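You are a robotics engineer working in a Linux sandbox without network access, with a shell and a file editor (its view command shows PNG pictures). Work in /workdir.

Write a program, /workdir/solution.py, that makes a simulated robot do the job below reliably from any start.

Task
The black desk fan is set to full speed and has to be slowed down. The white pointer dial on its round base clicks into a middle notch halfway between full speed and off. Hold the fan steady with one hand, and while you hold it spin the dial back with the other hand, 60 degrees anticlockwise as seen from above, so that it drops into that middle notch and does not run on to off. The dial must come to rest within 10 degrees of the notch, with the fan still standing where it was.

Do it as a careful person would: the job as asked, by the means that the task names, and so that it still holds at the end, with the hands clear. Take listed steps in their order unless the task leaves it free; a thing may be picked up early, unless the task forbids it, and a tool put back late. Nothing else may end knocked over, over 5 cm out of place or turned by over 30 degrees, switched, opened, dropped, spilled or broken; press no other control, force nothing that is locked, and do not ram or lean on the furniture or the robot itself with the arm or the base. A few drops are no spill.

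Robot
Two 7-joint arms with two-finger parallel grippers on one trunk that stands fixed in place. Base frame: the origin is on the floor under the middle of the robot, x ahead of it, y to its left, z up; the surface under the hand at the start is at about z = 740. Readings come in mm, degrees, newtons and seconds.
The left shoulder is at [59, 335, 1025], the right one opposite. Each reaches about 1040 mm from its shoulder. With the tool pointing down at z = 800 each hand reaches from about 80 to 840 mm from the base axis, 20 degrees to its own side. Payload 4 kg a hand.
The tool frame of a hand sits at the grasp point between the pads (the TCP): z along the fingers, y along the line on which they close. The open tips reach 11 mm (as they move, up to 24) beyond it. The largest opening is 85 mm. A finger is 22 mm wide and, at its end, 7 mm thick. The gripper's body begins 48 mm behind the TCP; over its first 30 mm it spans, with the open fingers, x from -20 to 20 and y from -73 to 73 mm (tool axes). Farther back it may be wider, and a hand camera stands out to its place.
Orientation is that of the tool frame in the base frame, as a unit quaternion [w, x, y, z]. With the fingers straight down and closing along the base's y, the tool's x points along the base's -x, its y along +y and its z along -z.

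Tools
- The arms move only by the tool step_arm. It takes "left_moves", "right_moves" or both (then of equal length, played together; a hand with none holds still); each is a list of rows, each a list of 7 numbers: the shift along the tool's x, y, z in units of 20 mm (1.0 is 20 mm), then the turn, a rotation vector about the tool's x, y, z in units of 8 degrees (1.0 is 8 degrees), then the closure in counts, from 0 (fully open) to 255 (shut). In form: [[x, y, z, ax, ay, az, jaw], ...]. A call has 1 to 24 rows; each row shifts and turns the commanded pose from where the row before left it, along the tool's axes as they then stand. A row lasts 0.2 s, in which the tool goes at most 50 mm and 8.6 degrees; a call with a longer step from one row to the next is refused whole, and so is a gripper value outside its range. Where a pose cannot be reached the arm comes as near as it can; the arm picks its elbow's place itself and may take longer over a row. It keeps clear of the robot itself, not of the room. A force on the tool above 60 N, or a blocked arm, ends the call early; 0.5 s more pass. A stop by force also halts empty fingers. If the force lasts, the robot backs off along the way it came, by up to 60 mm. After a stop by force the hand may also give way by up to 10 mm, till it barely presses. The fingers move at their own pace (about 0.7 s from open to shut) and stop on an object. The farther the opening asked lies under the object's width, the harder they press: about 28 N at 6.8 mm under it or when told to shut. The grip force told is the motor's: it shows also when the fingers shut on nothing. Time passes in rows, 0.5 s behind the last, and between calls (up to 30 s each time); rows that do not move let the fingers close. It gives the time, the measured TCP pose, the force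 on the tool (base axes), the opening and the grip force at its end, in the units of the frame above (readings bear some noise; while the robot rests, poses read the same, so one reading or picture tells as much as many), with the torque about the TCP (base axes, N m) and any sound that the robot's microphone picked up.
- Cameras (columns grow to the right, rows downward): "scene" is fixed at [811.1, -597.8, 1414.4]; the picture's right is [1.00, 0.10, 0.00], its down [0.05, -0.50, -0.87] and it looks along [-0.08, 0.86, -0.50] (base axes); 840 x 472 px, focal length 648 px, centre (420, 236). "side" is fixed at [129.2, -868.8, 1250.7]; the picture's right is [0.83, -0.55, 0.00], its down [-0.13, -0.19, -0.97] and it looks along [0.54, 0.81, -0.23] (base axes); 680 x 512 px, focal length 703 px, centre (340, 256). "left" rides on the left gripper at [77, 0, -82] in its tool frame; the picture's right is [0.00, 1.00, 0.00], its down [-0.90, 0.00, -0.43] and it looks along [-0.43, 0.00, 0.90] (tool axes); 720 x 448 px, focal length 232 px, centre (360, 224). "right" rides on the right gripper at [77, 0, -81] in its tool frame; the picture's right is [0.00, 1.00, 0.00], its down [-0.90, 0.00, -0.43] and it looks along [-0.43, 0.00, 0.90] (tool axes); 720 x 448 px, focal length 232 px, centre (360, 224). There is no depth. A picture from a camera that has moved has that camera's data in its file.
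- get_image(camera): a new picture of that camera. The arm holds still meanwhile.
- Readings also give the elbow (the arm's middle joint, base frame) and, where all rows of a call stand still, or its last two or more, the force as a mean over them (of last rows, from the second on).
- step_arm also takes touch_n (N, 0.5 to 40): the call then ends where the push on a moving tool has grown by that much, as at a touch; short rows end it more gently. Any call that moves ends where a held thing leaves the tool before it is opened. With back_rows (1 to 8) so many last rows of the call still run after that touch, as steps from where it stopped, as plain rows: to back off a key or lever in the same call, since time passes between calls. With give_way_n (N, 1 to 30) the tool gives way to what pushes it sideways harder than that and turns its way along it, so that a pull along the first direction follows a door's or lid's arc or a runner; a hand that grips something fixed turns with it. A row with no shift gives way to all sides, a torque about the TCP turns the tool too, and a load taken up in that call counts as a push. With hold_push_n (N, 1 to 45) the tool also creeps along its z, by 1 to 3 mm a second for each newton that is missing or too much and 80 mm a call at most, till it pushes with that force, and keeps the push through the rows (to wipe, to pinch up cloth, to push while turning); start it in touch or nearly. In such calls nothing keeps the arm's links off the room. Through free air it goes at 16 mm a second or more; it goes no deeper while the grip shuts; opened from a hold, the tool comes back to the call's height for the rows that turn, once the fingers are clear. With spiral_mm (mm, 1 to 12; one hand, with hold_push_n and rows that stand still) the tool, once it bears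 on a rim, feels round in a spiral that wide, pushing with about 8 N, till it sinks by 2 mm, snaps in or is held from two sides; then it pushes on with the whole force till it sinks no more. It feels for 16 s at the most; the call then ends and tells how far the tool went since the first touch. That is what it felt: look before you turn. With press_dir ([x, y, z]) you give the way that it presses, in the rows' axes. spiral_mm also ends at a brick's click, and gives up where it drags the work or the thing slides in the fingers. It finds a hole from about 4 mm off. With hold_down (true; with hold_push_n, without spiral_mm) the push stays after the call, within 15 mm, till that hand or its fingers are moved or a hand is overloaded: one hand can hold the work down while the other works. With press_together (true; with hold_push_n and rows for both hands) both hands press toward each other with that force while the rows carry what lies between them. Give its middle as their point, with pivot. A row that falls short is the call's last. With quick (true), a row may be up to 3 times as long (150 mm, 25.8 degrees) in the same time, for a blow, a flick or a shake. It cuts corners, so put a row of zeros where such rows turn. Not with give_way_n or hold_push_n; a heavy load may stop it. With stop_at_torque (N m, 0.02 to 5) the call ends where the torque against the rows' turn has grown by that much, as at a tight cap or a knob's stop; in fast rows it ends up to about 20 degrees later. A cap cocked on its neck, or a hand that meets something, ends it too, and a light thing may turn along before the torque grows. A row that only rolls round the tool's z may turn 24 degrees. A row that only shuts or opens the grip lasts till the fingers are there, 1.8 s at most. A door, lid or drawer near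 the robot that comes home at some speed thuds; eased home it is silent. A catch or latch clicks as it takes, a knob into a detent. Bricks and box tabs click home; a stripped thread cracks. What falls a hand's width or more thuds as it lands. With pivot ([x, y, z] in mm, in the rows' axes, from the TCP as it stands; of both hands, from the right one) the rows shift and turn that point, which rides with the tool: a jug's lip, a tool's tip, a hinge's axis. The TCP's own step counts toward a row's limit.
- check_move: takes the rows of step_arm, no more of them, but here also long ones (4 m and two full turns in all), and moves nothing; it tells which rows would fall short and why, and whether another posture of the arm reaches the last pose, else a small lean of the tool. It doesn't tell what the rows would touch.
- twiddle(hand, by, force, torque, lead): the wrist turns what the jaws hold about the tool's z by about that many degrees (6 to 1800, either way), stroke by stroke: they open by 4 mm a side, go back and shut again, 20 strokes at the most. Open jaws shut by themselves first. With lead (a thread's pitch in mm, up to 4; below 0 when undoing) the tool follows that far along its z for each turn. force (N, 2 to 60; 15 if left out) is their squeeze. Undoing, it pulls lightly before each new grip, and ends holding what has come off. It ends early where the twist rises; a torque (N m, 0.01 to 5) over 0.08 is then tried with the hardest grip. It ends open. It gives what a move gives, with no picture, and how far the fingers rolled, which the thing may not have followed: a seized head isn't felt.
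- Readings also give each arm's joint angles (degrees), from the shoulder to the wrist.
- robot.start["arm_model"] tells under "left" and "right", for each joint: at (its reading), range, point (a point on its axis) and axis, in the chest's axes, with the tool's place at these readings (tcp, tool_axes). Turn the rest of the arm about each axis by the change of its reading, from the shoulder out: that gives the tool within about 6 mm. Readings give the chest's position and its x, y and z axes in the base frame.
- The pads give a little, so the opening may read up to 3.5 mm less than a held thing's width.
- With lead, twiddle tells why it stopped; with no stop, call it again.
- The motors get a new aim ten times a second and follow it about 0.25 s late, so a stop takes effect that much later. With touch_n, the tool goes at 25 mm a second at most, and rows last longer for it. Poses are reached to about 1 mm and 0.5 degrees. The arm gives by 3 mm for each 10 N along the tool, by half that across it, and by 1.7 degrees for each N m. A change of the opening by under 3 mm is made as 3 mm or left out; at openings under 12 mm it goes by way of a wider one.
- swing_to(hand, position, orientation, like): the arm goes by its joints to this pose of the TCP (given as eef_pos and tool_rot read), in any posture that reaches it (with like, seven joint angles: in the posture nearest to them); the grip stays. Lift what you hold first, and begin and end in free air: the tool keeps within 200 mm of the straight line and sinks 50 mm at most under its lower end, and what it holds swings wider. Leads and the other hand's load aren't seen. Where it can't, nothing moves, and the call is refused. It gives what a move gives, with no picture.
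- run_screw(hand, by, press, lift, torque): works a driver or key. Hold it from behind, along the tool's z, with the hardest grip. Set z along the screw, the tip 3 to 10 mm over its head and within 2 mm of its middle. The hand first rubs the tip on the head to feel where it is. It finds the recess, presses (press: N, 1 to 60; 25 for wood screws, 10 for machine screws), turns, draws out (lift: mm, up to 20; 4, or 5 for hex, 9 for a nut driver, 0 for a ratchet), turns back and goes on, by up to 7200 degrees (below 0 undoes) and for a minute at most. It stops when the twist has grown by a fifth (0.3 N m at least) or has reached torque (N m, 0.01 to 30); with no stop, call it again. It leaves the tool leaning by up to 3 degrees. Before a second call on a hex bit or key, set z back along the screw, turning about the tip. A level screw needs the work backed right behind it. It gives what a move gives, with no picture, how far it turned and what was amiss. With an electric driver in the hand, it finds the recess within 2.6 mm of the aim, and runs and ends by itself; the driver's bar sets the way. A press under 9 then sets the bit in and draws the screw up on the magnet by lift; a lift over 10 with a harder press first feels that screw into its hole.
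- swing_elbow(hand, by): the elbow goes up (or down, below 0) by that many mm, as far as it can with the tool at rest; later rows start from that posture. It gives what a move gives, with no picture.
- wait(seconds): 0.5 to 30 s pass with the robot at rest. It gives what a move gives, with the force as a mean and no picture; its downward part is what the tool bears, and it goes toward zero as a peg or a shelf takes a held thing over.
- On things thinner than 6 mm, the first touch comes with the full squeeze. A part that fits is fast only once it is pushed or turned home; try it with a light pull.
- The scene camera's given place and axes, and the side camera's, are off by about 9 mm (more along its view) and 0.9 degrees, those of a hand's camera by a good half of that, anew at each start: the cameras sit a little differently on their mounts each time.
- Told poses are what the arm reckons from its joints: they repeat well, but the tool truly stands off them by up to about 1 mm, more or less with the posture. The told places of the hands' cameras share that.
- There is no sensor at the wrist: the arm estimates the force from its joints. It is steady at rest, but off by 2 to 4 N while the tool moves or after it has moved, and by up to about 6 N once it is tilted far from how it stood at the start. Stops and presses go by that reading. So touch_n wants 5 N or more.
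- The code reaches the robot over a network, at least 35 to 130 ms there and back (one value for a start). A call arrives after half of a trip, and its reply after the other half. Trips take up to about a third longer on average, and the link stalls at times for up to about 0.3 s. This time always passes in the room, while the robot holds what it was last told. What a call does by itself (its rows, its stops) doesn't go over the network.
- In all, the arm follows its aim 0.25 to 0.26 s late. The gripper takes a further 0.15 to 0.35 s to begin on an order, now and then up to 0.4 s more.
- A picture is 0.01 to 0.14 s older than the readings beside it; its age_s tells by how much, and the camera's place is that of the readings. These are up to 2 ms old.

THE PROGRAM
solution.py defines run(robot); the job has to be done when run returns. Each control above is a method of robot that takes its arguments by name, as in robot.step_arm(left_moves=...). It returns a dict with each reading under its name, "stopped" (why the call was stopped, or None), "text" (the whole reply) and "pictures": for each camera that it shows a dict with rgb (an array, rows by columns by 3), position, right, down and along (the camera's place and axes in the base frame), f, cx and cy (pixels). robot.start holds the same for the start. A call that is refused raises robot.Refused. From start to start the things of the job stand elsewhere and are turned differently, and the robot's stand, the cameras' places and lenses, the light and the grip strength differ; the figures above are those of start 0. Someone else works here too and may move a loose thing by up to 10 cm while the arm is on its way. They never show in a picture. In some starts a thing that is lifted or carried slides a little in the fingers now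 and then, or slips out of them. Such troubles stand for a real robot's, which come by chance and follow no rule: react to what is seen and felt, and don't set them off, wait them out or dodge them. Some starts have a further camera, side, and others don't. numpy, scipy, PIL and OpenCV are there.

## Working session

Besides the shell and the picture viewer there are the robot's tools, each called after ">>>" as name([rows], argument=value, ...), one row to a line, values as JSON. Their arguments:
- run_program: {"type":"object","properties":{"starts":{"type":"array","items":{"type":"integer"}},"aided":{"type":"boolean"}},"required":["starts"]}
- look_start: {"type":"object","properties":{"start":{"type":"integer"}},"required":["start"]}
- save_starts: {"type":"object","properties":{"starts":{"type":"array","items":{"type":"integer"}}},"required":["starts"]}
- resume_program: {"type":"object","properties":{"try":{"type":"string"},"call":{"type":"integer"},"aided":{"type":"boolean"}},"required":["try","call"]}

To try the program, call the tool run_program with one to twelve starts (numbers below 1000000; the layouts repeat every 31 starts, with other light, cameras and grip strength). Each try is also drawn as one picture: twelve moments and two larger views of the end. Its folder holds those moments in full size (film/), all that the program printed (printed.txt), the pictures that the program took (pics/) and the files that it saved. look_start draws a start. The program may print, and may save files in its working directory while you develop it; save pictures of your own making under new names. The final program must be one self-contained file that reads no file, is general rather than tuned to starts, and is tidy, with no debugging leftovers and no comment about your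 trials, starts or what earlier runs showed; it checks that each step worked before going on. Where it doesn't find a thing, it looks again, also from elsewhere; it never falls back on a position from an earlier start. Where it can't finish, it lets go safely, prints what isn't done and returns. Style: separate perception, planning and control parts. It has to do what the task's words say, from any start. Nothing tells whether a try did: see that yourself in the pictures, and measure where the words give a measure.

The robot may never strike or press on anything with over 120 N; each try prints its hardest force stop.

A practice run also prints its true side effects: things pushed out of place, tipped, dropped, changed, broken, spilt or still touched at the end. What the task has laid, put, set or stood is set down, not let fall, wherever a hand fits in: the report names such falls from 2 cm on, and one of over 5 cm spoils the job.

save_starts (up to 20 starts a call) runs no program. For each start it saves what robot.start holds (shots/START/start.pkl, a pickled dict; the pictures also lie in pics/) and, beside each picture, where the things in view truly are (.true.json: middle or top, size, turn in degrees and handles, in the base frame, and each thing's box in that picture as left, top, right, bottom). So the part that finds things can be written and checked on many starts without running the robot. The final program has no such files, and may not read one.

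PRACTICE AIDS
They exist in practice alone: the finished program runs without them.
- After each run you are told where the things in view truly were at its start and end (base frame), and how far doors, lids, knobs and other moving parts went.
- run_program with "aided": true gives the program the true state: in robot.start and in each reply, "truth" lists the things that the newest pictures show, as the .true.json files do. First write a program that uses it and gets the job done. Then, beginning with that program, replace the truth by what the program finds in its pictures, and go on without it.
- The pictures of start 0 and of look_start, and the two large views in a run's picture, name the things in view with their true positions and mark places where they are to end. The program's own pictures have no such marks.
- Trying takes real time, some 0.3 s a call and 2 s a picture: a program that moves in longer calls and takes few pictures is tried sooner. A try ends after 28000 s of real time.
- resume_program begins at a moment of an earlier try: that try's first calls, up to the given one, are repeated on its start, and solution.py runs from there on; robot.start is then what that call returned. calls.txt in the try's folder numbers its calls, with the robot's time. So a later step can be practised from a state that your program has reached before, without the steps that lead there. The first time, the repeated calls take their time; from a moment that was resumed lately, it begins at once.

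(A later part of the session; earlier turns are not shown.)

>>> run_program(starts=[29,0,3,4,7,9,10,13,16,27], aided=true)

```text
start 29: the program ran to its end; ended at 108 s after 47 calls; force stops 0; side effects: none; picture: runs/008_start29/film.png
truly, at the start (base frame, mm): desk fan middle [586.0, 72.0, 939.0], turned -28.0 degrees; desk fan speed dial middle [553.0, 10.0, 787.0], turned to 120.0 degrees (shut 0.0, open 120.0); desk fan vanes middle [567.0, 35.0, 1005.0], turned to 48535.2 degrees (shut 0.0, open 180.0); rust-spotted fan vane middle [539.0, -380.0, 742.0], turned -89.0 degrees; dusty fan vane middle [403.0, -380.0, 742.0], turned -92.0 degrees; desk fan cord middle [814.0, -75.0, 798.0]; plain brown fan vane middle [660.0, -380.0, 742.0], turned -90.0 degrees; desk fan plug middle [937.0, -180.0, 930.0], turned -90.0 degrees
truly, at the end (base frame, mm): desk fan middle [585.0, 73.0, 939.0], turned -27.0 degrees; desk fan speed dial middle [553.0, 11.0, 787.0], turned to 60.1 degrees (shut 0.0, open 120.0); rust-spotted fan vane middle [539.0, -380.0, 742.0], turned -89.0 degrees; dusty fan vane middle [403.0, -380.0, 742.0], turned -92.0 degrees; plain brown fan vane middle [660.0, -380.0, 742.0], turned -90.0 degrees; desk fan vanes middle [566.0, 36.0, 1005.0], turned to 465729.3 degrees (shut 0.0, open 180.0); desk fan cord middle [813.0, -73.0, 799.0]; desk fan plug middle [937.0, -180.0, 930.0], turned -90.0 degrees
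truly, parts that move: desk fan speed dial turns from 0 (shut) to 120 (open) degrees: 120 at the start, 60.1 to 120 on the way, 60.1 at the end; desk fan vanes turns from 0 (shut) to 180 (open) degrees: 48535.2 at the start, 48535.2 to 465729 on the way, 465729 at the end
The dial is in the middle notch, and the hands are clear.
lowest elbow 1039.1 plans 1 clicks 1

start 0: the program ran to its end; ended at 111 s after 47 calls; force stops 0; side effects: none; picture: runs/008_start0/film.png
truly, at the start (base frame, mm): desk fan middle [838.0, 64.0, 939.0], turned -121.0 degrees; desk fan speed dial middle [778.0, 100.0, 787.0], turned to 120.0 degrees (shut 0.0, open 120.0); dusty fan vane middle [453.0, -380.0, 742.0], turned -92.0 degrees; rust-spotted fan vane middle [589.0, -380.0, 742.0], turned -89.0 degrees; desk fan vanes middle [802.0, 86.0, 1005.0], turned to 48788.1 degrees (shut 0.0, open 180.0); plain brown fan vane middle [710.0, -380.0, 742.0], turned -90.0 degrees
truly, at the end (base frame, mm): desk fan middle [838.0, 65.0, 939.0], turned -121.0 degrees; desk fan speed dial middle [778.0, 101.0, 787.0], turned to 59.9 degrees (shut 0.0, open 120.0); desk fan cord middle [901.0, -114.0, 778.0]; desk fan plug middle [987.0, -180.0, 930.0], turned -90.0 degrees; desk fan vanes middle [802.0, 86.0, 1005.0], turned to 479868.2 degrees (shut 0.0, open 180.0); plain brown fan vane middle [710.0, -380.0, 742.0], turned -90.0 degrees; rust-spotted fan vane middle [589.0, -380.0, 742.0], turned -89.0 degrees; dusty fan vane middle [453.0, -380.0, 742.0], turned -92.0 degrees
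truly, parts that move: desk fan speed dial turns from 0 (shut) to 120 (open) degrees: 120 at the start, 59.1 to 120 on the way, 59.9 at the end; desk fan vanes turns from 0 (shut) to 180 (open) degrees: 48788.1 at the start, 48788.1 to 479868 on the way, 479868 at the end
The dial is in the middle notch, and the hands are clear.
lowest elbow 1023.1 plans 1 clicks 1

start 3: the program ran to its end; ended at 68 s after 38 calls; force stops 0; side effects: none; picture: runs/008_start3/film.png
truly, at the start (base frame, mm): desk fan middle [731.0, 101.0, 939.0], turned -79.0 degrees; desk fan speed dial middle [662.0, 87.0, 787.0], turned to 120.0 degrees (shut 0.0, open 120.0); desk fan vanes middle [690.0, 93.0, 1005.0], turned to 48450.9 degrees (shut 0.0, open 180.0); dusty fan vane middle [453.0, -380.0, 742.0], turned -92.0 degrees; rust-spotted fan vane middle [589.0, -380.0, 742.0], turned -89.0 degrees
truly, at the end (base frame, mm): desk fan middle [731.0, 101.0, 939.0], turned -79.0 degrees; desk fan speed dial middle [662.0, 87.0, 787.0], turned to 120.0 degrees (shut 0.0, open 120.0); desk fan vanes middle [690.0, 93.0, 1005.0], turned to 336466.9 degrees (shut 0.0, open 180.0)
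truly, parts that move: desk fan speed dial turns from 0 (shut) to 120 (open) degrees: 120 at the start, 120 to 120 on the way, 120 at the end; desk fan vanes turns from 0 (shut) to 180 (open) degrees: 48450.9 at the start, 48450.9 to 336467 on the way, 336467 at the end
Starting over: the right hand did not get where it was sent.
Starting over: the right hand did not get where it was sent.
Starting over: the right hand did not get where it was sent.
Starting over: the right hand did not get where it was sent.
The fan has not been slowed down as asked: the right hand did not get where it was sent.
lowest elbow 1103.9 plans 5 clicks 0

start 4: the program ran to its end; ended at 101 s after 46 calls; force stops 0; side effects: none; picture: runs/008_start4/film.png
truly, at the start (base frame, mm): desk fan middle [719.0, 172.0, 939.0], turned -6.0 degrees; desk fan speed dial middle [712.0, 102.0, 787.0], turned to 120.0 degrees (shut 0.0, open 120.0); desk fan vanes middle [714.0, 130.0, 1005.0], turned to 46469.7 degrees (shut 0.0, open 180.0); dusty fan vane middle [403.0, -330.0, 742.0], turned -92.0 degrees; rust-spotted fan vane middle [539.0, -330.0, 742.0], turned -89.0 degrees; plain brown fan vane middle [660.0, -330.0, 742.0], turned -90.0 degrees
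truly, at the end (base frame, mm): desk fan middle [719.0, 172.0, 939.0], turned -6.0 degrees; desk fan speed dial middle [712.0, 102.0, 787.0], turned to 59.9 degrees (shut 0.0, open 120.0); desk fan vanes middle [715.0, 130.0, 1005.0], turned to 437587.1 degrees (shut 0.0, open 180.0); rust-spotted fan vane middle [539.0, -330.0, 742.0], turned -89.0 degrees; dusty fan vane middle [403.0, -330.0, 742.0], turned -92.0 degrees; plain brown fan vane middle [660.0, -330.0, 742.0], turned -90.0 degrees; desk fan cord middle [892.0, 20.0, 801.0]; desk fan plug middle [937.0, -130.0, 930.0], turned -90.0 degrees
truly, parts that move: desk fan speed dial turns from 0 (shut) to 120 (open) degrees: 120 at the start, 59.6 to 120 on the way, 59.9 at the end; desk fan vanes turns from 0 (shut) to 180 (open) degrees: 46469.7 at the start, 46469.7 to 437587 on the way, 437587 at the end
The dial is in the middle notch, and the hands are clear.
lowest elbow 1049.0 plans 1 clicks 1

start 7: the program ran to its end; ended at 115 s after 53 calls; force stops 0; side effects: none; picture: runs/008_start7/film.png
truly, at the start (base frame, mm): desk fan middle [771.0, 20.0, 939.0], turned 11.0 degrees; desk fan speed dial middle [785.0, -49.0, 787.0], turned to 120.0 degrees (shut 0.0, open 120.0); desk fan vanes middle [779.0, -21.0, 1005.0], turned to 47860.7 degrees (shut 0.0, open 180.0); dusty fan vane middle [503.0, -430.0, 742.0], turned -92.0 degrees; rust-spotted fan vane middle [639.0, -430.0, 742.0], turned -89.0 degrees
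truly, at the end (base frame, mm): desk fan middle [771.0, 20.0, 939.0], turned 11.0 degrees; desk fan speed dial middle [784.0, -49.0, 787.0], turned to 60.0 degrees (shut 0.0, open 120.0); rust-spotted fan vane middle [639.0, -430.0, 742.0], turned -89.0 degrees; plain brown fan vane middle [760.0, -430.0, 742.0], turned -90.0 degrees; dusty fan vane middle [503.0, -430.0, 742.0], turned -92.0 degrees; desk fan vanes middle [779.0, -21.0, 1005.0], turned to 468532.0 degrees (shut 0.0, open 180.0); desk fan cord middle [966.0, -88.0, 802.0]; desk fan plug middle [1037.0, -230.0, 930.0], turned -90.0 degrees
truly, parts that move: desk fan speed dial turns from 0 (shut) to 120 (open) degrees: 120 at the start, 60 to 120 on the way, 60 at the end; desk fan vanes turns from 0 (shut) to 180 (open) degrees: 47860.7 at the start, 47860.7 to 468532 on the way, 468532 at the end
The dial is in the middle notch, and the hands are clear.
lowest elbow 1040.0 plans 1 clicks 1

start 9: the program ran to its end; ended at 106 s after 47 calls; force stops 0; side effects: none; picture: runs/008_start9/film.png
truly, at the start (base frame, mm): desk fan middle [890.0, 77.0, 939.0], turned -35.0 degrees; desk fan speed dial middle [849.0, 20.0, 787.0], turned to 120.0 degrees (shut 0.0, open 120.0); dusty fan vane middle [503.0, -380.0, 742.0], turned -92.0 degrees; rust-spotted fan vane middle [639.0, -380.0, 742.0], turned -89.0 degrees; plain brown fan vane middle [760.0, -380.0, 742.0], turned -90.0 degrees; desk fan vanes middle [866.0, 43.0, 1005.0], turned to 48535.2 degrees (shut 0.0, open 180.0)
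truly, at the end (base frame, mm): desk fan middle [888.0, 78.0, 939.0], turned -34.0 degrees; desk fan speed dial middle [848.0, 20.0, 787.0], turned to 59.9 degrees (shut 0.0, open 120.0); desk fan vanes middle [864.0, 44.0, 1005.0], turned to 458534.1 degrees (shut 0.0, open 180.0); rust-spotted fan vane middle [639.0, -380.0, 742.0], turned -89.0 degrees; plain brown fan vane middle [760.0, -380.0, 742.0], turned -90.0 degrees; desk fan cord middle [1018.0, -96.0, 777.0]; dusty fan vane middle [503.0, -380.0, 742.0], turned -92.0 degrees; desk fan plug middle [1037.0, -180.0, 930.0], turned -90.0 degrees
truly, parts that move: desk fan speed dial turns from 0 (shut) to 120 (open) degrees: 120 at the start, 58.8 to 120 on the way, 59.9 at the end; desk fan vanes turns from 0 (shut) to 180 (open) degrees: 48535.2 at the start, 48535.2 to 458534 on the way, 458534 at the end
The dial is in the middle notch, and the hands are clear.
lowest elbow 1040.0 plans 1 clicks 1

start 10: the program ran to its end; ended at 122 s after 53 calls; force stops 0; side effects: none; picture: runs/008_start10/film.png
truly, at the start (base frame, mm): desk fan middle [567.0, 19.0, 939.0], turned -62.0 degrees; desk fan speed dial middle [505.0, -14.0, 787.0], turned to 120.0 degrees (shut 0.0, open 120.0); desk fan vanes middle [531.0, 0.0, 1005.0], turned to 48703.8 degrees (shut 0.0, open 180.0); rust-spotted fan vane middle [539.0, -430.0, 742.0], turned -89.0 degrees; desk fan cord middle [771.0, -150.0, 812.0]; dusty fan vane middle [403.0, -430.0, 742.0], turned -92.0 degrees; plain brown fan vane middle [660.0, -430.0, 742.0], turned -90.0 degrees; desk fan plug middle [937.0, -230.0, 930.0], turned -90.0 degrees
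truly, at the end (base frame, mm): desk fan middle [567.0, 19.0, 939.0], turned -62.0 degrees; desk fan speed dial middle [505.0, -14.0, 787.0], turned to 60.1 degrees (shut 0.0, open 120.0); dusty fan vane middle [403.0, -430.0, 742.0], turned -92.0 degrees; rust-spotted fan vane middle [539.0, -430.0, 742.0], turned -89.0 degrees; desk fan vanes middle [531.0, 0.0, 1005.0], turned to 495601.8 degrees (shut 0.0, open 180.0); plain brown fan vane middle [660.0, -430.0, 742.0], turned -90.0 degrees; desk fan cord middle [771.0, -150.0, 812.0]
truly, parts that move: desk fan speed dial turns from 0 (shut) to 120 (open) degrees: 120 at the start, 60.1 to 120 on the way, 60.1 at the end; desk fan vanes turns from 0 (shut) to 180 (open) degrees: 48703.8 at the start, 48703.8 to 495602 on the way, 495602 at the end
The dial is in the middle notch, and the hands are clear.
lowest elbow 1051.9 plans 1 clicks 1

start 13: the program ran to its end; ended at 109 s after 47 calls; force stops 0; side effects: none; picture: runs/008_start13/film.png
truly, at the start (base frame, mm): desk fan middle [791.0, 52.0, 939.0], turned -99.0 degrees; desk fan speed dial middle [722.0, 63.0, 787.0], turned to 120.0 degrees (shut 0.0, open 120.0); desk fan vanes middle [750.0, 59.0, 1005.0], turned to 47945.1 degrees (shut 0.0, open 180.0); dusty fan vane middle [503.0, -430.0, 742.0], turned -92.0 degrees
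truly, at the end (base frame, mm): desk fan middle [791.0, 52.0, 939.0], turned -99.0 degrees; desk fan speed dial middle [721.0, 64.0, 787.0], turned to 59.9 degrees (shut 0.0, open 120.0); desk fan cord middle [911.0, -142.0, 792.0]; desk fan vanes middle [750.0, 59.0, 1005.0], turned to 468964.3 degrees (shut 0.0, open 180.0); desk fan plug middle [1037.0, -230.0, 930.0], turned -90.0 degrees; plain brown fan vane middle [760.0, -430.0, 742.0], turned -90.0 degrees; rust-spotted fan vane middle [639.0, -430.0, 742.0], turned -89.0 degrees; dusty fan vane middle [503.0, -430.0, 742.0], turned -92.0 degrees
truly, parts that move: desk fan speed dial turns from 0 (shut) to 120 (open) degrees: 120 at the start, 58.6 to 120 on the way, 59.9 at the end; desk fan vanes turns from 0 (shut) to 180 (open) degrees: 47945.1 at the start, 47945.1 to 468964 on the way, 468964 at the end
The dial is in the middle notch, and the hands are clear.
lowest elbow 1015.0 plans 1 clicks 1

start 16: the program ran to its end; ended at 105 s after 46 calls; force stops 0; side effects: none; picture: runs/008_start16/film.png
truly, at the start (base frame, mm): desk fan middle [798.0, 73.0, 939.0], turned -167.0 degrees; desk fan speed dial middle [782.0, 141.0, 787.0], turned to 120.0 degrees (shut 0.0, open 120.0); desk fan vanes middle [789.0, 114.0, 1005.0], turned to 45963.8 degrees (shut 0.0, open 180.0); rust-spotted fan vane middle [589.0, -330.0, 742.0], turned -89.0 degrees; dusty fan vane middle [453.0, -330.0, 742.0], turned -92.0 degrees; desk fan cord middle [834.0, -47.0, 806.0]; plain brown fan vane middle [710.0, -330.0, 742.0], turned -90.0 degrees
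truly, at the end (base frame, mm): desk fan middle [798.0, 73.0, 939.0], turned -167.0 degrees; desk fan speed dial middle [782.0, 141.0, 787.0], turned to 59.9 degrees (shut 0.0, open 120.0); desk fan cord middle [835.0, -47.0, 806.0]; desk fan vanes middle [789.0, 113.0, 1005.0], turned to 451975.1 degrees (shut 0.0, open 180.0); plain brown fan vane middle [710.0, -330.0, 742.0], turned -90.0 degrees; rust-spotted fan vane middle [589.0, -330.0, 742.0], turned -89.0 degrees; desk fan plug middle [987.0, -130.0, 930.0], turned -90.0 degrees; dusty fan vane middle [453.0, -330.0, 742.0], turned -92.0 degrees
truly, parts that move: desk fan speed dial turns from 0 (shut) to 120 (open) degrees: 120 at the start, 59.6 to 120 on the way, 59.9 at the end; desk fan vanes turns from 0 (shut) to 180 (open) degrees: 45963.8 at the start, 45963.8 to 451975 on the way, 451975 at the end
The dial is in the middle notch, and the hands are clear.
lowest elbow 1044.9 plans 1 clicks 1

start 27: the program ran to its end; ended at 117 s after 54 calls; force stops 0; side effects: none; picture: runs/008_start27/film.png
truly, at the start (base frame, mm): desk fan middle [907.0, 25.0, 939.0], turned 164.0 degrees; desk fan speed dial middle [927.0, 92.0, 787.0], turned to 120.0 degrees (shut 0.0, open 120.0)
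truly, at the end (base frame, mm): desk fan middle [907.0, 24.0, 939.0], turned 164.0 degrees; desk fan speed dial middle [926.0, 92.0, 787.0], turned to 60.1 degrees (shut 0.0, open 120.0); desk fan cord middle [914.0, -89.0, 820.0]; desk fan vanes middle [918.0, 64.0, 1005.0], turned to 476613.5 degrees (shut 0.0, open 180.0); desk fan plug middle [1037.0, -230.0, 930.0], turned -90.0 degrees; plain brown fan vane middle [760.0, -430.0, 742.0], turned -90.0 degrees; rust-spotted fan vane middle [639.0, -430.0, 742.0], turned -89.0 degrees; dusty fan vane middle [503.0, -430.0, 742.0], turned -92.0 degrees
truly, parts that move: desk fan speed dial turns from 0 (shut) to 120 (open) degrees: 120 at the start, 60.1 to 120 on the way, 60.1 at the end; desk fan vanes turns from 0 (shut) to 180 (open) degrees: 220889 at the start, 220889 to 476614 on the way, 476614 at the end
The dial is in the middle notch, and the hands are clear.
lowest elbow 1033.0 plans 1 clicks 1
```

```bash
cd /workdir; ls; ls dev runs; cat dev/p_geom.py
```

```text
dev
pics
runs
shots
solution.py
start0
tools_fan.py
tools_hand.py
tools_hand2.py
tools_sheet.py
tools_tab.py
tools_zoom.py
view
dev:
common.py
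cords.py
cordtab.py
elb.py
p_ctrl.py
p_geom.py
p_plan.py
p_plan_v1.py
sheet.py
study.py
t1.py
t2.py
t3.py
t4.py
t5.py
t_plan.py
t_plan2.py
x_aided.py
x_log.py
x_stub.py

runs:
003_start1
004_start1
005_start0
006_start1
006_start10
006_start14
006_start17
006_start27
006_start29
006_start3
006_start8
007_start11
007_start20
007_start29
007_start8
008_start0
008_start10
008_start13
008_start16
008_start27
008_start29
008_start3
008_start4
008_start7
008_start9
"""Slow a desk fan down: one hand holds its column, the other turns the dial to the middle notch.

Lengths are in mm and angles in degrees. Poses are 4 x 4 matrices. The fan's frame stands on the
table under the column, with x toward the fan's front and z up.
"""
from dataclasses import dataclass, replace
from itertools import product

import cv2
import numpy as np
from scipy.ndimage import map_coordinates
from scipy.optimize import least_squares
from scipy.spatial.distance import cdist
from scipy.spatial.transform import Rotation

HANDS = ("left", "right")
SIDE = {"left": 1, "right": -1}
TABLE_Z = 740.0
FULL_OPENING = 85.2

# The fan's shape, in its own frame.
BASE_RADIUS = 106.0
COLUMN_RADIUS = 15.5
HUB_Z = 265.0
CAGE_X, CAGE_RADIUS = 40.0, 131.0
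DIAL_X, DIAL_RADIUS = 65.0, 16.0
PLINTH_RADIUS, PLINTH_Z = 34.0, 36.0
DIAL_TOP, RIDGE_TOP = 50.0, 59.0
CORD_EXIT = (0.0, 88.0, 12.0)
FULL_SPEED, MIDDLE_NOTCH = 60.0, 120.0  # where the pointer points, anticlockwise from the front


# ---------------------------------------------------------------------------------------------
# Geometry
# ---------------------------------------------------------------------------------------------

def make_pose(position=(0, 0, 0), rotation=np.eye(3)):
    pose = np.eye(4)
    pose[:3, :3], pose[:3, 3] = rotation, position
    return pose


def turn(axis, degrees):
    return make_pose(rotation=Rotation.from_euler(axis, degrees, degrees=True).as_matrix())


def shift(x=0.0, y=0.0, z=0.0):
    return make_pose((x, y, z))


def apply(pose, points):
    return np.asarray(points) @ pose[:3, :3].T + pose[:3, 3]


def rotation_between(start, end):
    """The rotation vector, in degrees and in the axes of start, that leads to end."""
    return Rotation.from_matrix(start[:3, :3].T @ end[:3, :3]).as_rotvec(degrees=True)


def separation(start, end):
    """How far two poses lie apart, with a degree counting as a millimetre."""
    return np.linalg.norm(np.r_[end[:3, 3] - start[:3, 3], rotation_between(start, end)])


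def straight_path(start, end, step=30.0, step_turn=7.0):
    """Evenly spaced poses from just after start up to end."""
    move, spin = end[:3, 3] - start[:3, 3], rotation_between(start, end)
    count = int(max(np.linalg.norm(move) / step, np.linalg.norm(spin) / step_turn)) + 1
    return [make_pose(start[:3, 3] + part * move,
                      start[:3, :3] @ Rotation.from_rotvec(part * spin, degrees=True).as_matrix())
            for part in np.arange(1, count + 1) / count]


def wrap(degrees, period=360.0):
    return (degrees + period / 2) % period - period / 2


def unit(vectors):
    return vectors / np.linalg.norm(vectors, axis=-1, keepdims=True)


@dataclass(frozen=True)
class Fan:
    """Where the fan's column stands, and which way the fan faces."""
    x: float
    y: float
    facing: float

    @property
    def pose(self):
        return shift(self.x, self.y, TABLE_Z) @ turn("z", self.facing)

    def distance_to(self, other):
        """How far a hand that works on this fan has to move to work on the other, at most."""
        return np.hypot(self.x - other.x, self.y - other.y) + 3.5 * abs(wrap(self.facing - other.facing))


# Bodies are sets of balls: rows of x, y, z and radius.

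WRIST_BACK = 309.5  # from the TCP back to the wrist's centre


def rod(start, end, radius, step=9.0):
    count = int(np.linalg.norm(np.subtract(end, start)) / step) + 2
    return np.c_[np.linspace(start, end, count), np.full(count, radius)]


def box_edges(low, high, step=9.0):
    ticks = [np.linspace(a, b, int((b - a) / step) + 2) for a, b in zip(low, high)]
    grid = np.stack(np.meshgrid(*ticks), -1).reshape(-1, 3)
    on_edge = (np.isclose(grid, low) | np.isclose(grid, high)).sum(1) >= 2
    return np.c_[grid[on_edge], np.zeros(on_edge.sum())]


def placed(pose, balls):
    return np.c_[apply(pose, balls[:, :3]), balls[:, 3]]


def both_sides(balls):
    return [balls, balls * [1, -1, 1, 1]]


def tip_reach(opening):
    """How far the finger tips stand beyond the TCP: they swing forward as they close."""
    return np.sqrt(57.5 ** 2 - (opening / 2 - 5.6) ** 2) - 33.0


def pad_balls(opening):
    reach = tip_reach(opening)
    return box_edges([-11, opening / 2, reach - 38], [11, opening / 2 + 7.5, reach])


def linkage_balls(opening):
    half, reach = opening / 2, tip_reach(opening)
    crank = np.arctan2(reach + 33, half - 5.6) - 0.99
    pivots = [(13, -77), (half + 7.5, reach - 44.5), (half + 25.5, reach - 51),
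              (30.6 + 31.7 * np.cos(crank), -83.5 + 31.7 * np.sin(crank)), (30.6, -83.5)]
    return np.vstack([rod([x, *a], [x, *b], 7) for a, b in zip(pivots, pivots[1:]) for x in (-12, 12)])


def housing_balls():
    around = np.radians(np.arange(0, 360, 20))
    return np.vstack([box_edges([-16, -30, -100], [16, 30, -48]),
                      np.c_[35 * np.cos(around), 35 * np.sin(around), np.tile([-104, 3], (len(around), 1))]])


def palm_balls(opening):
    """Everything behind the pads: linkage, housing, cameras and wrist."""
    return np.vstack(both_sides(linkage_balls(opening)) + [
        housing_balls(),
        box_edges([-54, -16, -119], [-33, 16, -82]),
        placed(shift(83, 0, -96) @ turn("y", -25.5), box_edges([-12] * 3, [12] * 3)),
        rod([40, 0, -120], [75, 0, -103], 6),
        box_edges([35, -46, -164], [78, 46, -141], 15),
        rod([0, 0, -135], [0, 0, -270], 39, 18),
        [[0, 0, -WRIST_BACK, 55]]])


def hand_balls(opening):
    return np.vstack(both_sides(pad_balls(opening)) + [palm_balls(opening)])
```

```bash
cd /workdir; cat dev/p_plan.py
```

```text
# ---------------------------------------------------------------------------------------------
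# Planning
# ---------------------------------------------------------------------------------------------

UPPER_ARM, FOREARM, ARM_RADIUS = 421.0, 314.5, 48.0
WRIST_REACH = (275.0, 724.0)               # usable distances between shoulder and wrist
DIAL_OPENING, COLUMN_OPENING = 54.0, 60.0  # of the jaws on the way in
DIAL_DEPTH, COLUMN_DEPTH = 14.0, 12.0      # where the gripped axis lies along the tool's z
STAND_OFF, CLOSE_UP = 200.0, 55.0          # where the way in begins, and where it becomes straight
LEAST_CLEARANCE, AMPLE_CLEARANCE = 3.0, 18.0
CORD_HEADINGS, CORD_RISE = (-58.0, -25.0), 24.0  # a taut cord rises to the wall on the right


class Arm:
    """The kinematics of one arm, in the base frame."""

    def __init__(self, hand, start):
        model = start["arm_model"][hand]
        chest = make_pose(start["chest position"], np.transpose(start["chest axes"]))
        self.side = SIDE[hand]
        self.zero = np.array(model["at"])
        self.low, self.high = np.transpose(model["range"])
        self.points = apply(chest, model["point"])
        self.axes = unit(np.array(model["axis"]) @ chest[:3, :3].T)
        self.tool = chest @ make_pose(model["tcp"], np.transpose(model["tool_axes"]))
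        self.shoulder = self.points[1]

    def forward(self, joints):
        """The tool's pose and the elbow's place at these joint angles."""
        spins = Rotation.from_rotvec(self.axes * (joints - self.zero)[:, None], degrees=True)
        chain = [np.eye(4)]
        for point, spin in zip(self.points, spins.as_matrix()):
            chain.append(chain[-1] @ make_pose(point - spin @ point, spin))
        return chain[-1] @ self.tool, apply(chain[3], self.points[3])

    def span(self, pose):
        return np.linalg.norm(apply(pose, [0, 0, -WRIST_BACK]) - self.shoulder)

    def elbow_for(self, pose):
        """The highest elbow with which the arm reaches the pose, clear of the trunk, or None."""
        wrist, span = apply(pose, [0, 0, -WRIST_BACK]), self.span(pose)
        if not WRIST_REACH[0] < span < WRIST_REACH[1] or wrist[0] < 170 or abs(wrist[1]) > 640:
            return None
        along = (wrist - self.shoulder) / span
        up = unit(np.array([0, 0, 1.0]) - along[2] * along)
        outward = self.side * np.cross(up, along)
        foot = (span ** 2 + UPPER_ARM ** 2 - FOREARM ** 2) / (2 * span)
        for lean in np.radians([10, -10, 30, -30, 50]):
            elbow = self.shoulder + foot * along + np.sqrt(UPPER_ARM ** 2 - foot ** 2) * (
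                np.cos(lean) * up + np.sin(lean) * outward)
            if unit(wrist - elbow) @ pose[:3, 2] > np.cos(np.radians(108)):
                return elbow
        return None

    def reaches(self, poses):
        return all(self.elbow_for(pose) is not None for pose in poses)

    def posture_for(self, pose):
        """Joint angles for the pose, with the elbow up and the wrist far from its limits."""
        elbow = self.elbow_for(pose)

        def misfit(joints):
            tool, bend = self.forward(joints)
            return np.r_[tool[:3, 3] - pose[:3, 3], 5 * rotation_between(tool, pose),
                         0.05 * (bend - elbow), 0.02 * joints[[2, 4, 6]]]

        return least_squares(misfit, [-60, 20, -20, 90, 120, -80, -70], bounds=(self.low, self.high)).x

    def bowed_path(self, start, goal, back, up):
        """Poses that take the wrist round the shoulder to its goal, bowed backward and upward."""
        line = straight_path(start @ shift(z=-WRIST_BACK), goal @ shift(z=-WRIST_BACK), step=35.0)
        path = []
        for part, wrist in zip(np.linspace(0, 1, len(line) + 1)[1:], line):
            span = (1 - part) * self.span(start) + part * self.span(goal)
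            place = (self.shoulder + span * unit(wrist[:3, 3] - self.shoulder)
                     + np.sin(np.pi * part) * np.r_[-back * unit(wrist[:2, 2]), up])
            path.append(make_pose(place, wrist[:3, :3]) @ shift(z=WRIST_BACK))
        return path

    def body(self, hand, pose, elbow=None):
        """The balls of the hand and of the arm behind it."""
        elbow = self.elbow_for(pose) if elbow is None else elbow
        return np.vstack([placed(pose, hand), rod(self.shoulder, elbow, ARM_RADIUS, 30),
                          rod(elbow, apply(pose, [0, 0, -WRIST_BACK]), ARM_RADIUS, 30)])


def gap_between(balls, others):
    return (cdist(balls[:, :3], others[:, :3]) - balls[:, 3:] - others[:, 3]).min()


def corner_distance(first, second):
    """The signed distance from a square corner, given those from its two faces."""
    return np.hypot(np.maximum(first, 0), np.maximum(second, 0)) + np.minimum(np.maximum(first, second), 0)


def drum_distance(radial, axial, radius, half_length, rounding=0.0):
    return corner_distance(radial - radius + rounding, np.abs(axial) - half_length + rounding) - rounding


def fan_clearance(balls):
    """The least distance of balls, given in the fan's frame, from the fan."""
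    x, y, z, size = balls.T
    from_hub, from_column = np.hypot(y, z - HUB_Z), np.hypot(x, y)
    from_dial = np.hypot(x - DIAL_X, y)
    dome = 37 - 25 * np.minimum(from_column / BASE_RADIUS, 1) ** 2
    return (np.minimum.reduce([
        corner_distance(from_column - BASE_RADIUS, z - dome),
        drum_distance(from_column, z - 100, COLUMN_RADIUS + 1, 100),
        drum_distance(from_dial, z, PLINTH_RADIUS, PLINTH_Z),
        drum_distance(from_dial, z, DIAL_RADIUS, RIDGE_TOP),
        drum_distance(from_hub, x - CAGE_X, CAGE_RADIUS, 47, 40),
        np.hypot(from_hub - CAGE_RADIUS, x - CAGE_X) - 3.5,
        drum_distance(from_hub, x + 60, 51, 55, 15),
        drum_distance(np.hypot(x + 25, y), z - 195, 36, 30, 5)]) - size).min()


def cord_clearance(balls, fan):
    """The least distance of balls, given in the fan's frame, from where the cord may hang."""
    x, y, z = (balls[:, :3] - CORD_EXIT).T
    heading, along = np.degrees(np.arctan2(y, x)) + fan.facing, np.hypot(x, y)
    off = np.abs(wrap(heading - np.mean(CORD_HEADINGS))) - np.ptp(CORD_HEADINGS) / 2
    beside = along * np.sin(np.radians(np.minimum(off, 90)))
    above = z * np.cos(np.radians(CORD_RISE)) - along * np.sin(np.radians(CORD_RISE))
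    return (corner_distance(beside, above) - balls[:, 3]).min()


def pointing(bearing, dip):
    """A tool at the origin that comes from this bearing, dips below level and has its camera up."""
    return turn("z", bearing) @ turn("y", -90 - dip)


def skyline_pose(hand, wrist_roll):
    """A pose, near to how the hand starts, in which its camera sees the fingers against the wall."""
    return shift(450, 380 * SIDE[hand], 1190) @ pointing(180, 38) @ turn("z", 180 + 36 * np.sign(wrist_roll))


def lookout_poses(hand):
    """Poses above the fan's height from which the camera overlooks the table."""
    views = {"left": [(490, 400, 1210, 131, 32), (620, 380, 1220, 112, 36), (540, 260, 1230, 146, 42)],
             "right": [(480, -380, 1210, 236, 32), (620, -350, 1220, 254, 36), (540, -220, 1230, 224, 42)]}
    return [shift(x, y, z) @ pointing(bearing, dip) for x, y, z, bearing, dip in views[hand]]


@dataclass(frozen=True)
class Grasp:
    """A way to grip an upright round part of the fan, in the fan's frame."""
    point: tuple
    depth: float
    opening: float
    bearing: float
    dip: float
    roll: float = 0.0
    sweep: float = 0.0    # how far the hand can go round the part, anticlockwise
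    swerve: float = 0.0   # how far round the way in begins

    def pose(self, swept=0.0, back=0.0):
        """The tool's pose after part of the sweep, or drawn back along the way in."""
        outer = max(back - CLOSE_UP, 0) / (STAND_OFF - CLOSE_UP)
        bearing = self.bearing + swept + outer * self.swerve
        away = apply(turn("z", bearing), [back, 0, 45 * outer ** 2])
        return (shift(*(self.point + away)) @ pointing(bearing, self.dip)
                @ turn("z", self.roll * (1 - outer)) @ shift(z=-self.depth))

    def near_poses(self):
        sweeps = np.linspace(0, self.sweep, int(self.sweep / 12) + 1)
        return [self.pose(swept) for swept in sweeps] + [self.pose(back=back) for back in (20, CLOSE_UP)]

    def far_poses(self):
        return [self.pose(back=back) for back in np.linspace(CLOSE_UP, STAND_OFF, 5)[1:]]


def dial_grasps():
    """Grips whose lower finger corners pass just above the plinth."""
    past_axis = tip_reach(2 * DIAL_RADIUS) - DIAL_DEPTH
    for dip in (8, 10, 12, 15, 18):
        height = PLINTH_Z + 3.5 + past_axis * np.sin(np.radians(dip)) + 11 * np.cos(np.radians(dip))
        for sweep in (60, 32, 24):
            for bearing in np.arange(-96, 97 - sweep, 4.0):
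                yield Grasp((DIAL_X, 0, height), DIAL_DEPTH, DIAL_OPENING, bearing, dip, sweep=sweep)


def column_grasps():
    """Grips from the side or from behind; a roll tips the camera away from the cage."""
    for bearing in np.r_[-180:-59:4.0, 60:180:4.0]:
        for dip, height in ((0, 82), (3, 85), (0, 90), (5, 90), (0, 100), (0, 108)):
            for roll in (0, 8, 16, 26, 36) if abs(bearing) < 110 else (0,):
                yield Grasp((0, 0, height), COLUMN_DEPTH, COLUMN_OPENING, bearing, dip, np.sign(bearing) * roll)


def rate(grasps):
    """The grasps that clear the fan, each with its merit, the best first."""
    grasps = list(grasps)
    palm = palm_balls(grasps[0].opening)
    rated = []
    for grasp in grasps:
        clearance = min(fan_clearance(placed(pose, palm)) for pose in grasp.near_poses())
        extra_strokes = np.ceil((MIDDLE_NOTCH - FULL_SPEED) / grasp.sweep) - 1 if grasp.sweep else 0
        if clearance >= LEAST_CLEARANCE:
            rated.append((min(clearance, AMPLE_CLEARANCE) - 0.4 * abs(grasp.roll) - 5 * extra_strokes, grasp))
    return sorted(rated, key=lambda item: -item[0])


@dataclass(frozen=True)
class Plan:
    holder: str
    turner: str
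    hold: Grasp
    twist: Grasp
    merit: float

    @property
    def grasps(self):
        return {self.holder: self.hold, self.turner: self.twist}


class Planner:
    """Chooses the hands' roles and grasps, and the ways to them."""

    def __init__(self, start):
        self.arms = {hand: Arm(hand, start) for hand in HANDS}
        self.balls = {opening: hand_balls(opening)
                      for opening in (FULL_OPENING, DIAL_OPENING, COLUMN_OPENING, 2 * COLUMN_RADIUS)}
        self.holds = rate(column_grasps())
        self.twists = rate(dial_grasps())

    def disfavour(self, grasp):
        """Lower the merit of a grasp that met something, and of those like it."""
        for rated in (self.holds, self.twists):
            rated[:] = sorted(((merit - 8 * (other.depth == grasp.depth
                                             and abs(wrap(other.bearing - grasp.bearing)) < 10), other)
                               for merit, other in rated), key=lambda item: -item[0])

    def with_way_in(self, hand, grasp, fan):
        """The grasp with the straightest way in that the arm can follow, or None."""
        for swerve in (0, 15, -15, 30, -30, 45, -45, 60, -60):
            trial = replace(grasp, swerve=swerve)
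            poses = trial.far_poses()
            if (self.arms[hand].reaches(fan.pose @ pose for pose in poses)
                    and min(fan_clearance(placed(pose, self.balls[grasp.opening])) for pose in poses) > 10):
                return trial
        return None

    def reachable(self, hand, rated, fan):
        """The best grasp that the hand reaches from each bearing, with its merit."""
        arm, found = self.arms[hand], {}
        for merit, grasp in rated:
            best = found.get((grasp.bearing, grasp.sweep), (-np.inf,))[0]
            if merit <= best:
                continue
            poses = grasp.near_poses()
            if not arm.reaches(fan.pose @ pose for pose in poses):
                continue
            stretch = max(arm.span(fan.pose @ pose) for pose in poses) - WRIST_REACH[1]
            cord = min(cord_clearance(placed(pose, self.balls[grasp.opening]), fan) for pose in poses)
            merit -= 0.08 * max(stretch + 40, 0) + 0.5 * max(10 - cord, 0)
            grasp = self.with_way_in(hand, grasp, fan) if merit > best else None
            if grasp:
                found[grasp.bearing, grasp.sweep] = (merit, grasp)
        return [(merit - 0.02 * abs(grasp.swerve), grasp) for merit, grasp in found.values()]

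    def gap(self, plan, fan):
        """The least distance between the two arms while one, then the other, goes in."""
        def bodies(hand, opening, poses):
            return np.vstack([self.arms[hand].body(self.balls[opening], fan.pose @ pose) for pose in poses])

        hold, twist = plan.hold, plan.twist
        waiting = bodies(plan.turner, twist.opening, twist.far_poses()[-1:])
        entering = bodies(plan.holder, hold.opening, hold.far_poses()[1::2])
        holding = bodies(plan.holder, 2 * COLUMN_RADIUS, [hold.pose()])
        turning = bodies(plan.turner, twist.opening, [twist.pose(), twist.pose(twist.sweep)] + twist.far_poses()[::3])
        return min(gap_between(waiting, entering), gap_between(holding, turning))

    def plan(self, fan):
        """The pair of grasps with the most room, or None."""
        pairs = []
        for holder, turner in (HANDS, HANDS[::-1]):
            twists = self.reachable(turner, self.twists, fan)
            pairs += [Plan(holder, turner, hold, twist, min(a, b) + 0.2 * max(a, b))
                      for a, hold in self.reachable(holder, self.holds, fan) for b, twist in twists
                      if 70 < SIDE[holder] * (twist.bearing + twist.sweep / 2 - hold.bearing) % 360 < 250]
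        best = None
        for pair in sorted(pairs, key=lambda pair: -pair.merit):
            if best and best.merit >= pair.merit:
                break
            gap = self.gap(pair, fan)
            merit = pair.merit - 0.6 * max(22 - gap, 0)
            if gap > 8 and (best is None or merit > best.merit):
                best = replace(pair, merit=merit)
        return best

    def transit(self, hand, start, goal, fan, other_arm):
        """The roomiest path to the goal past the fan and the other arm, or None."""
        arm, to_fan = self.arms[hand], np.linalg.inv(fan.pose)
        best, best_merit = None, -np.inf
        for back, up in product((0, 50, 100, 160, -40), (0, 80, 160)):
            path = arm.bowed_path(start, goal, back, up)
            if not arm.reaches(path):
                continue
            bodies = [arm.body(self.balls[FULL_OPENING], pose) for pose in path]
            room = min(min(fan_clearance(placed(to_fan, body)), 2 * gap_between(body[::2], other_arm[::2]))
                       for body in bodies)
            merit = min(room, 120) - 0.05 * (abs(back) + up)
            if room > 20 and merit > best_merit:
                best, best_merit = path, merit
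        return best
```

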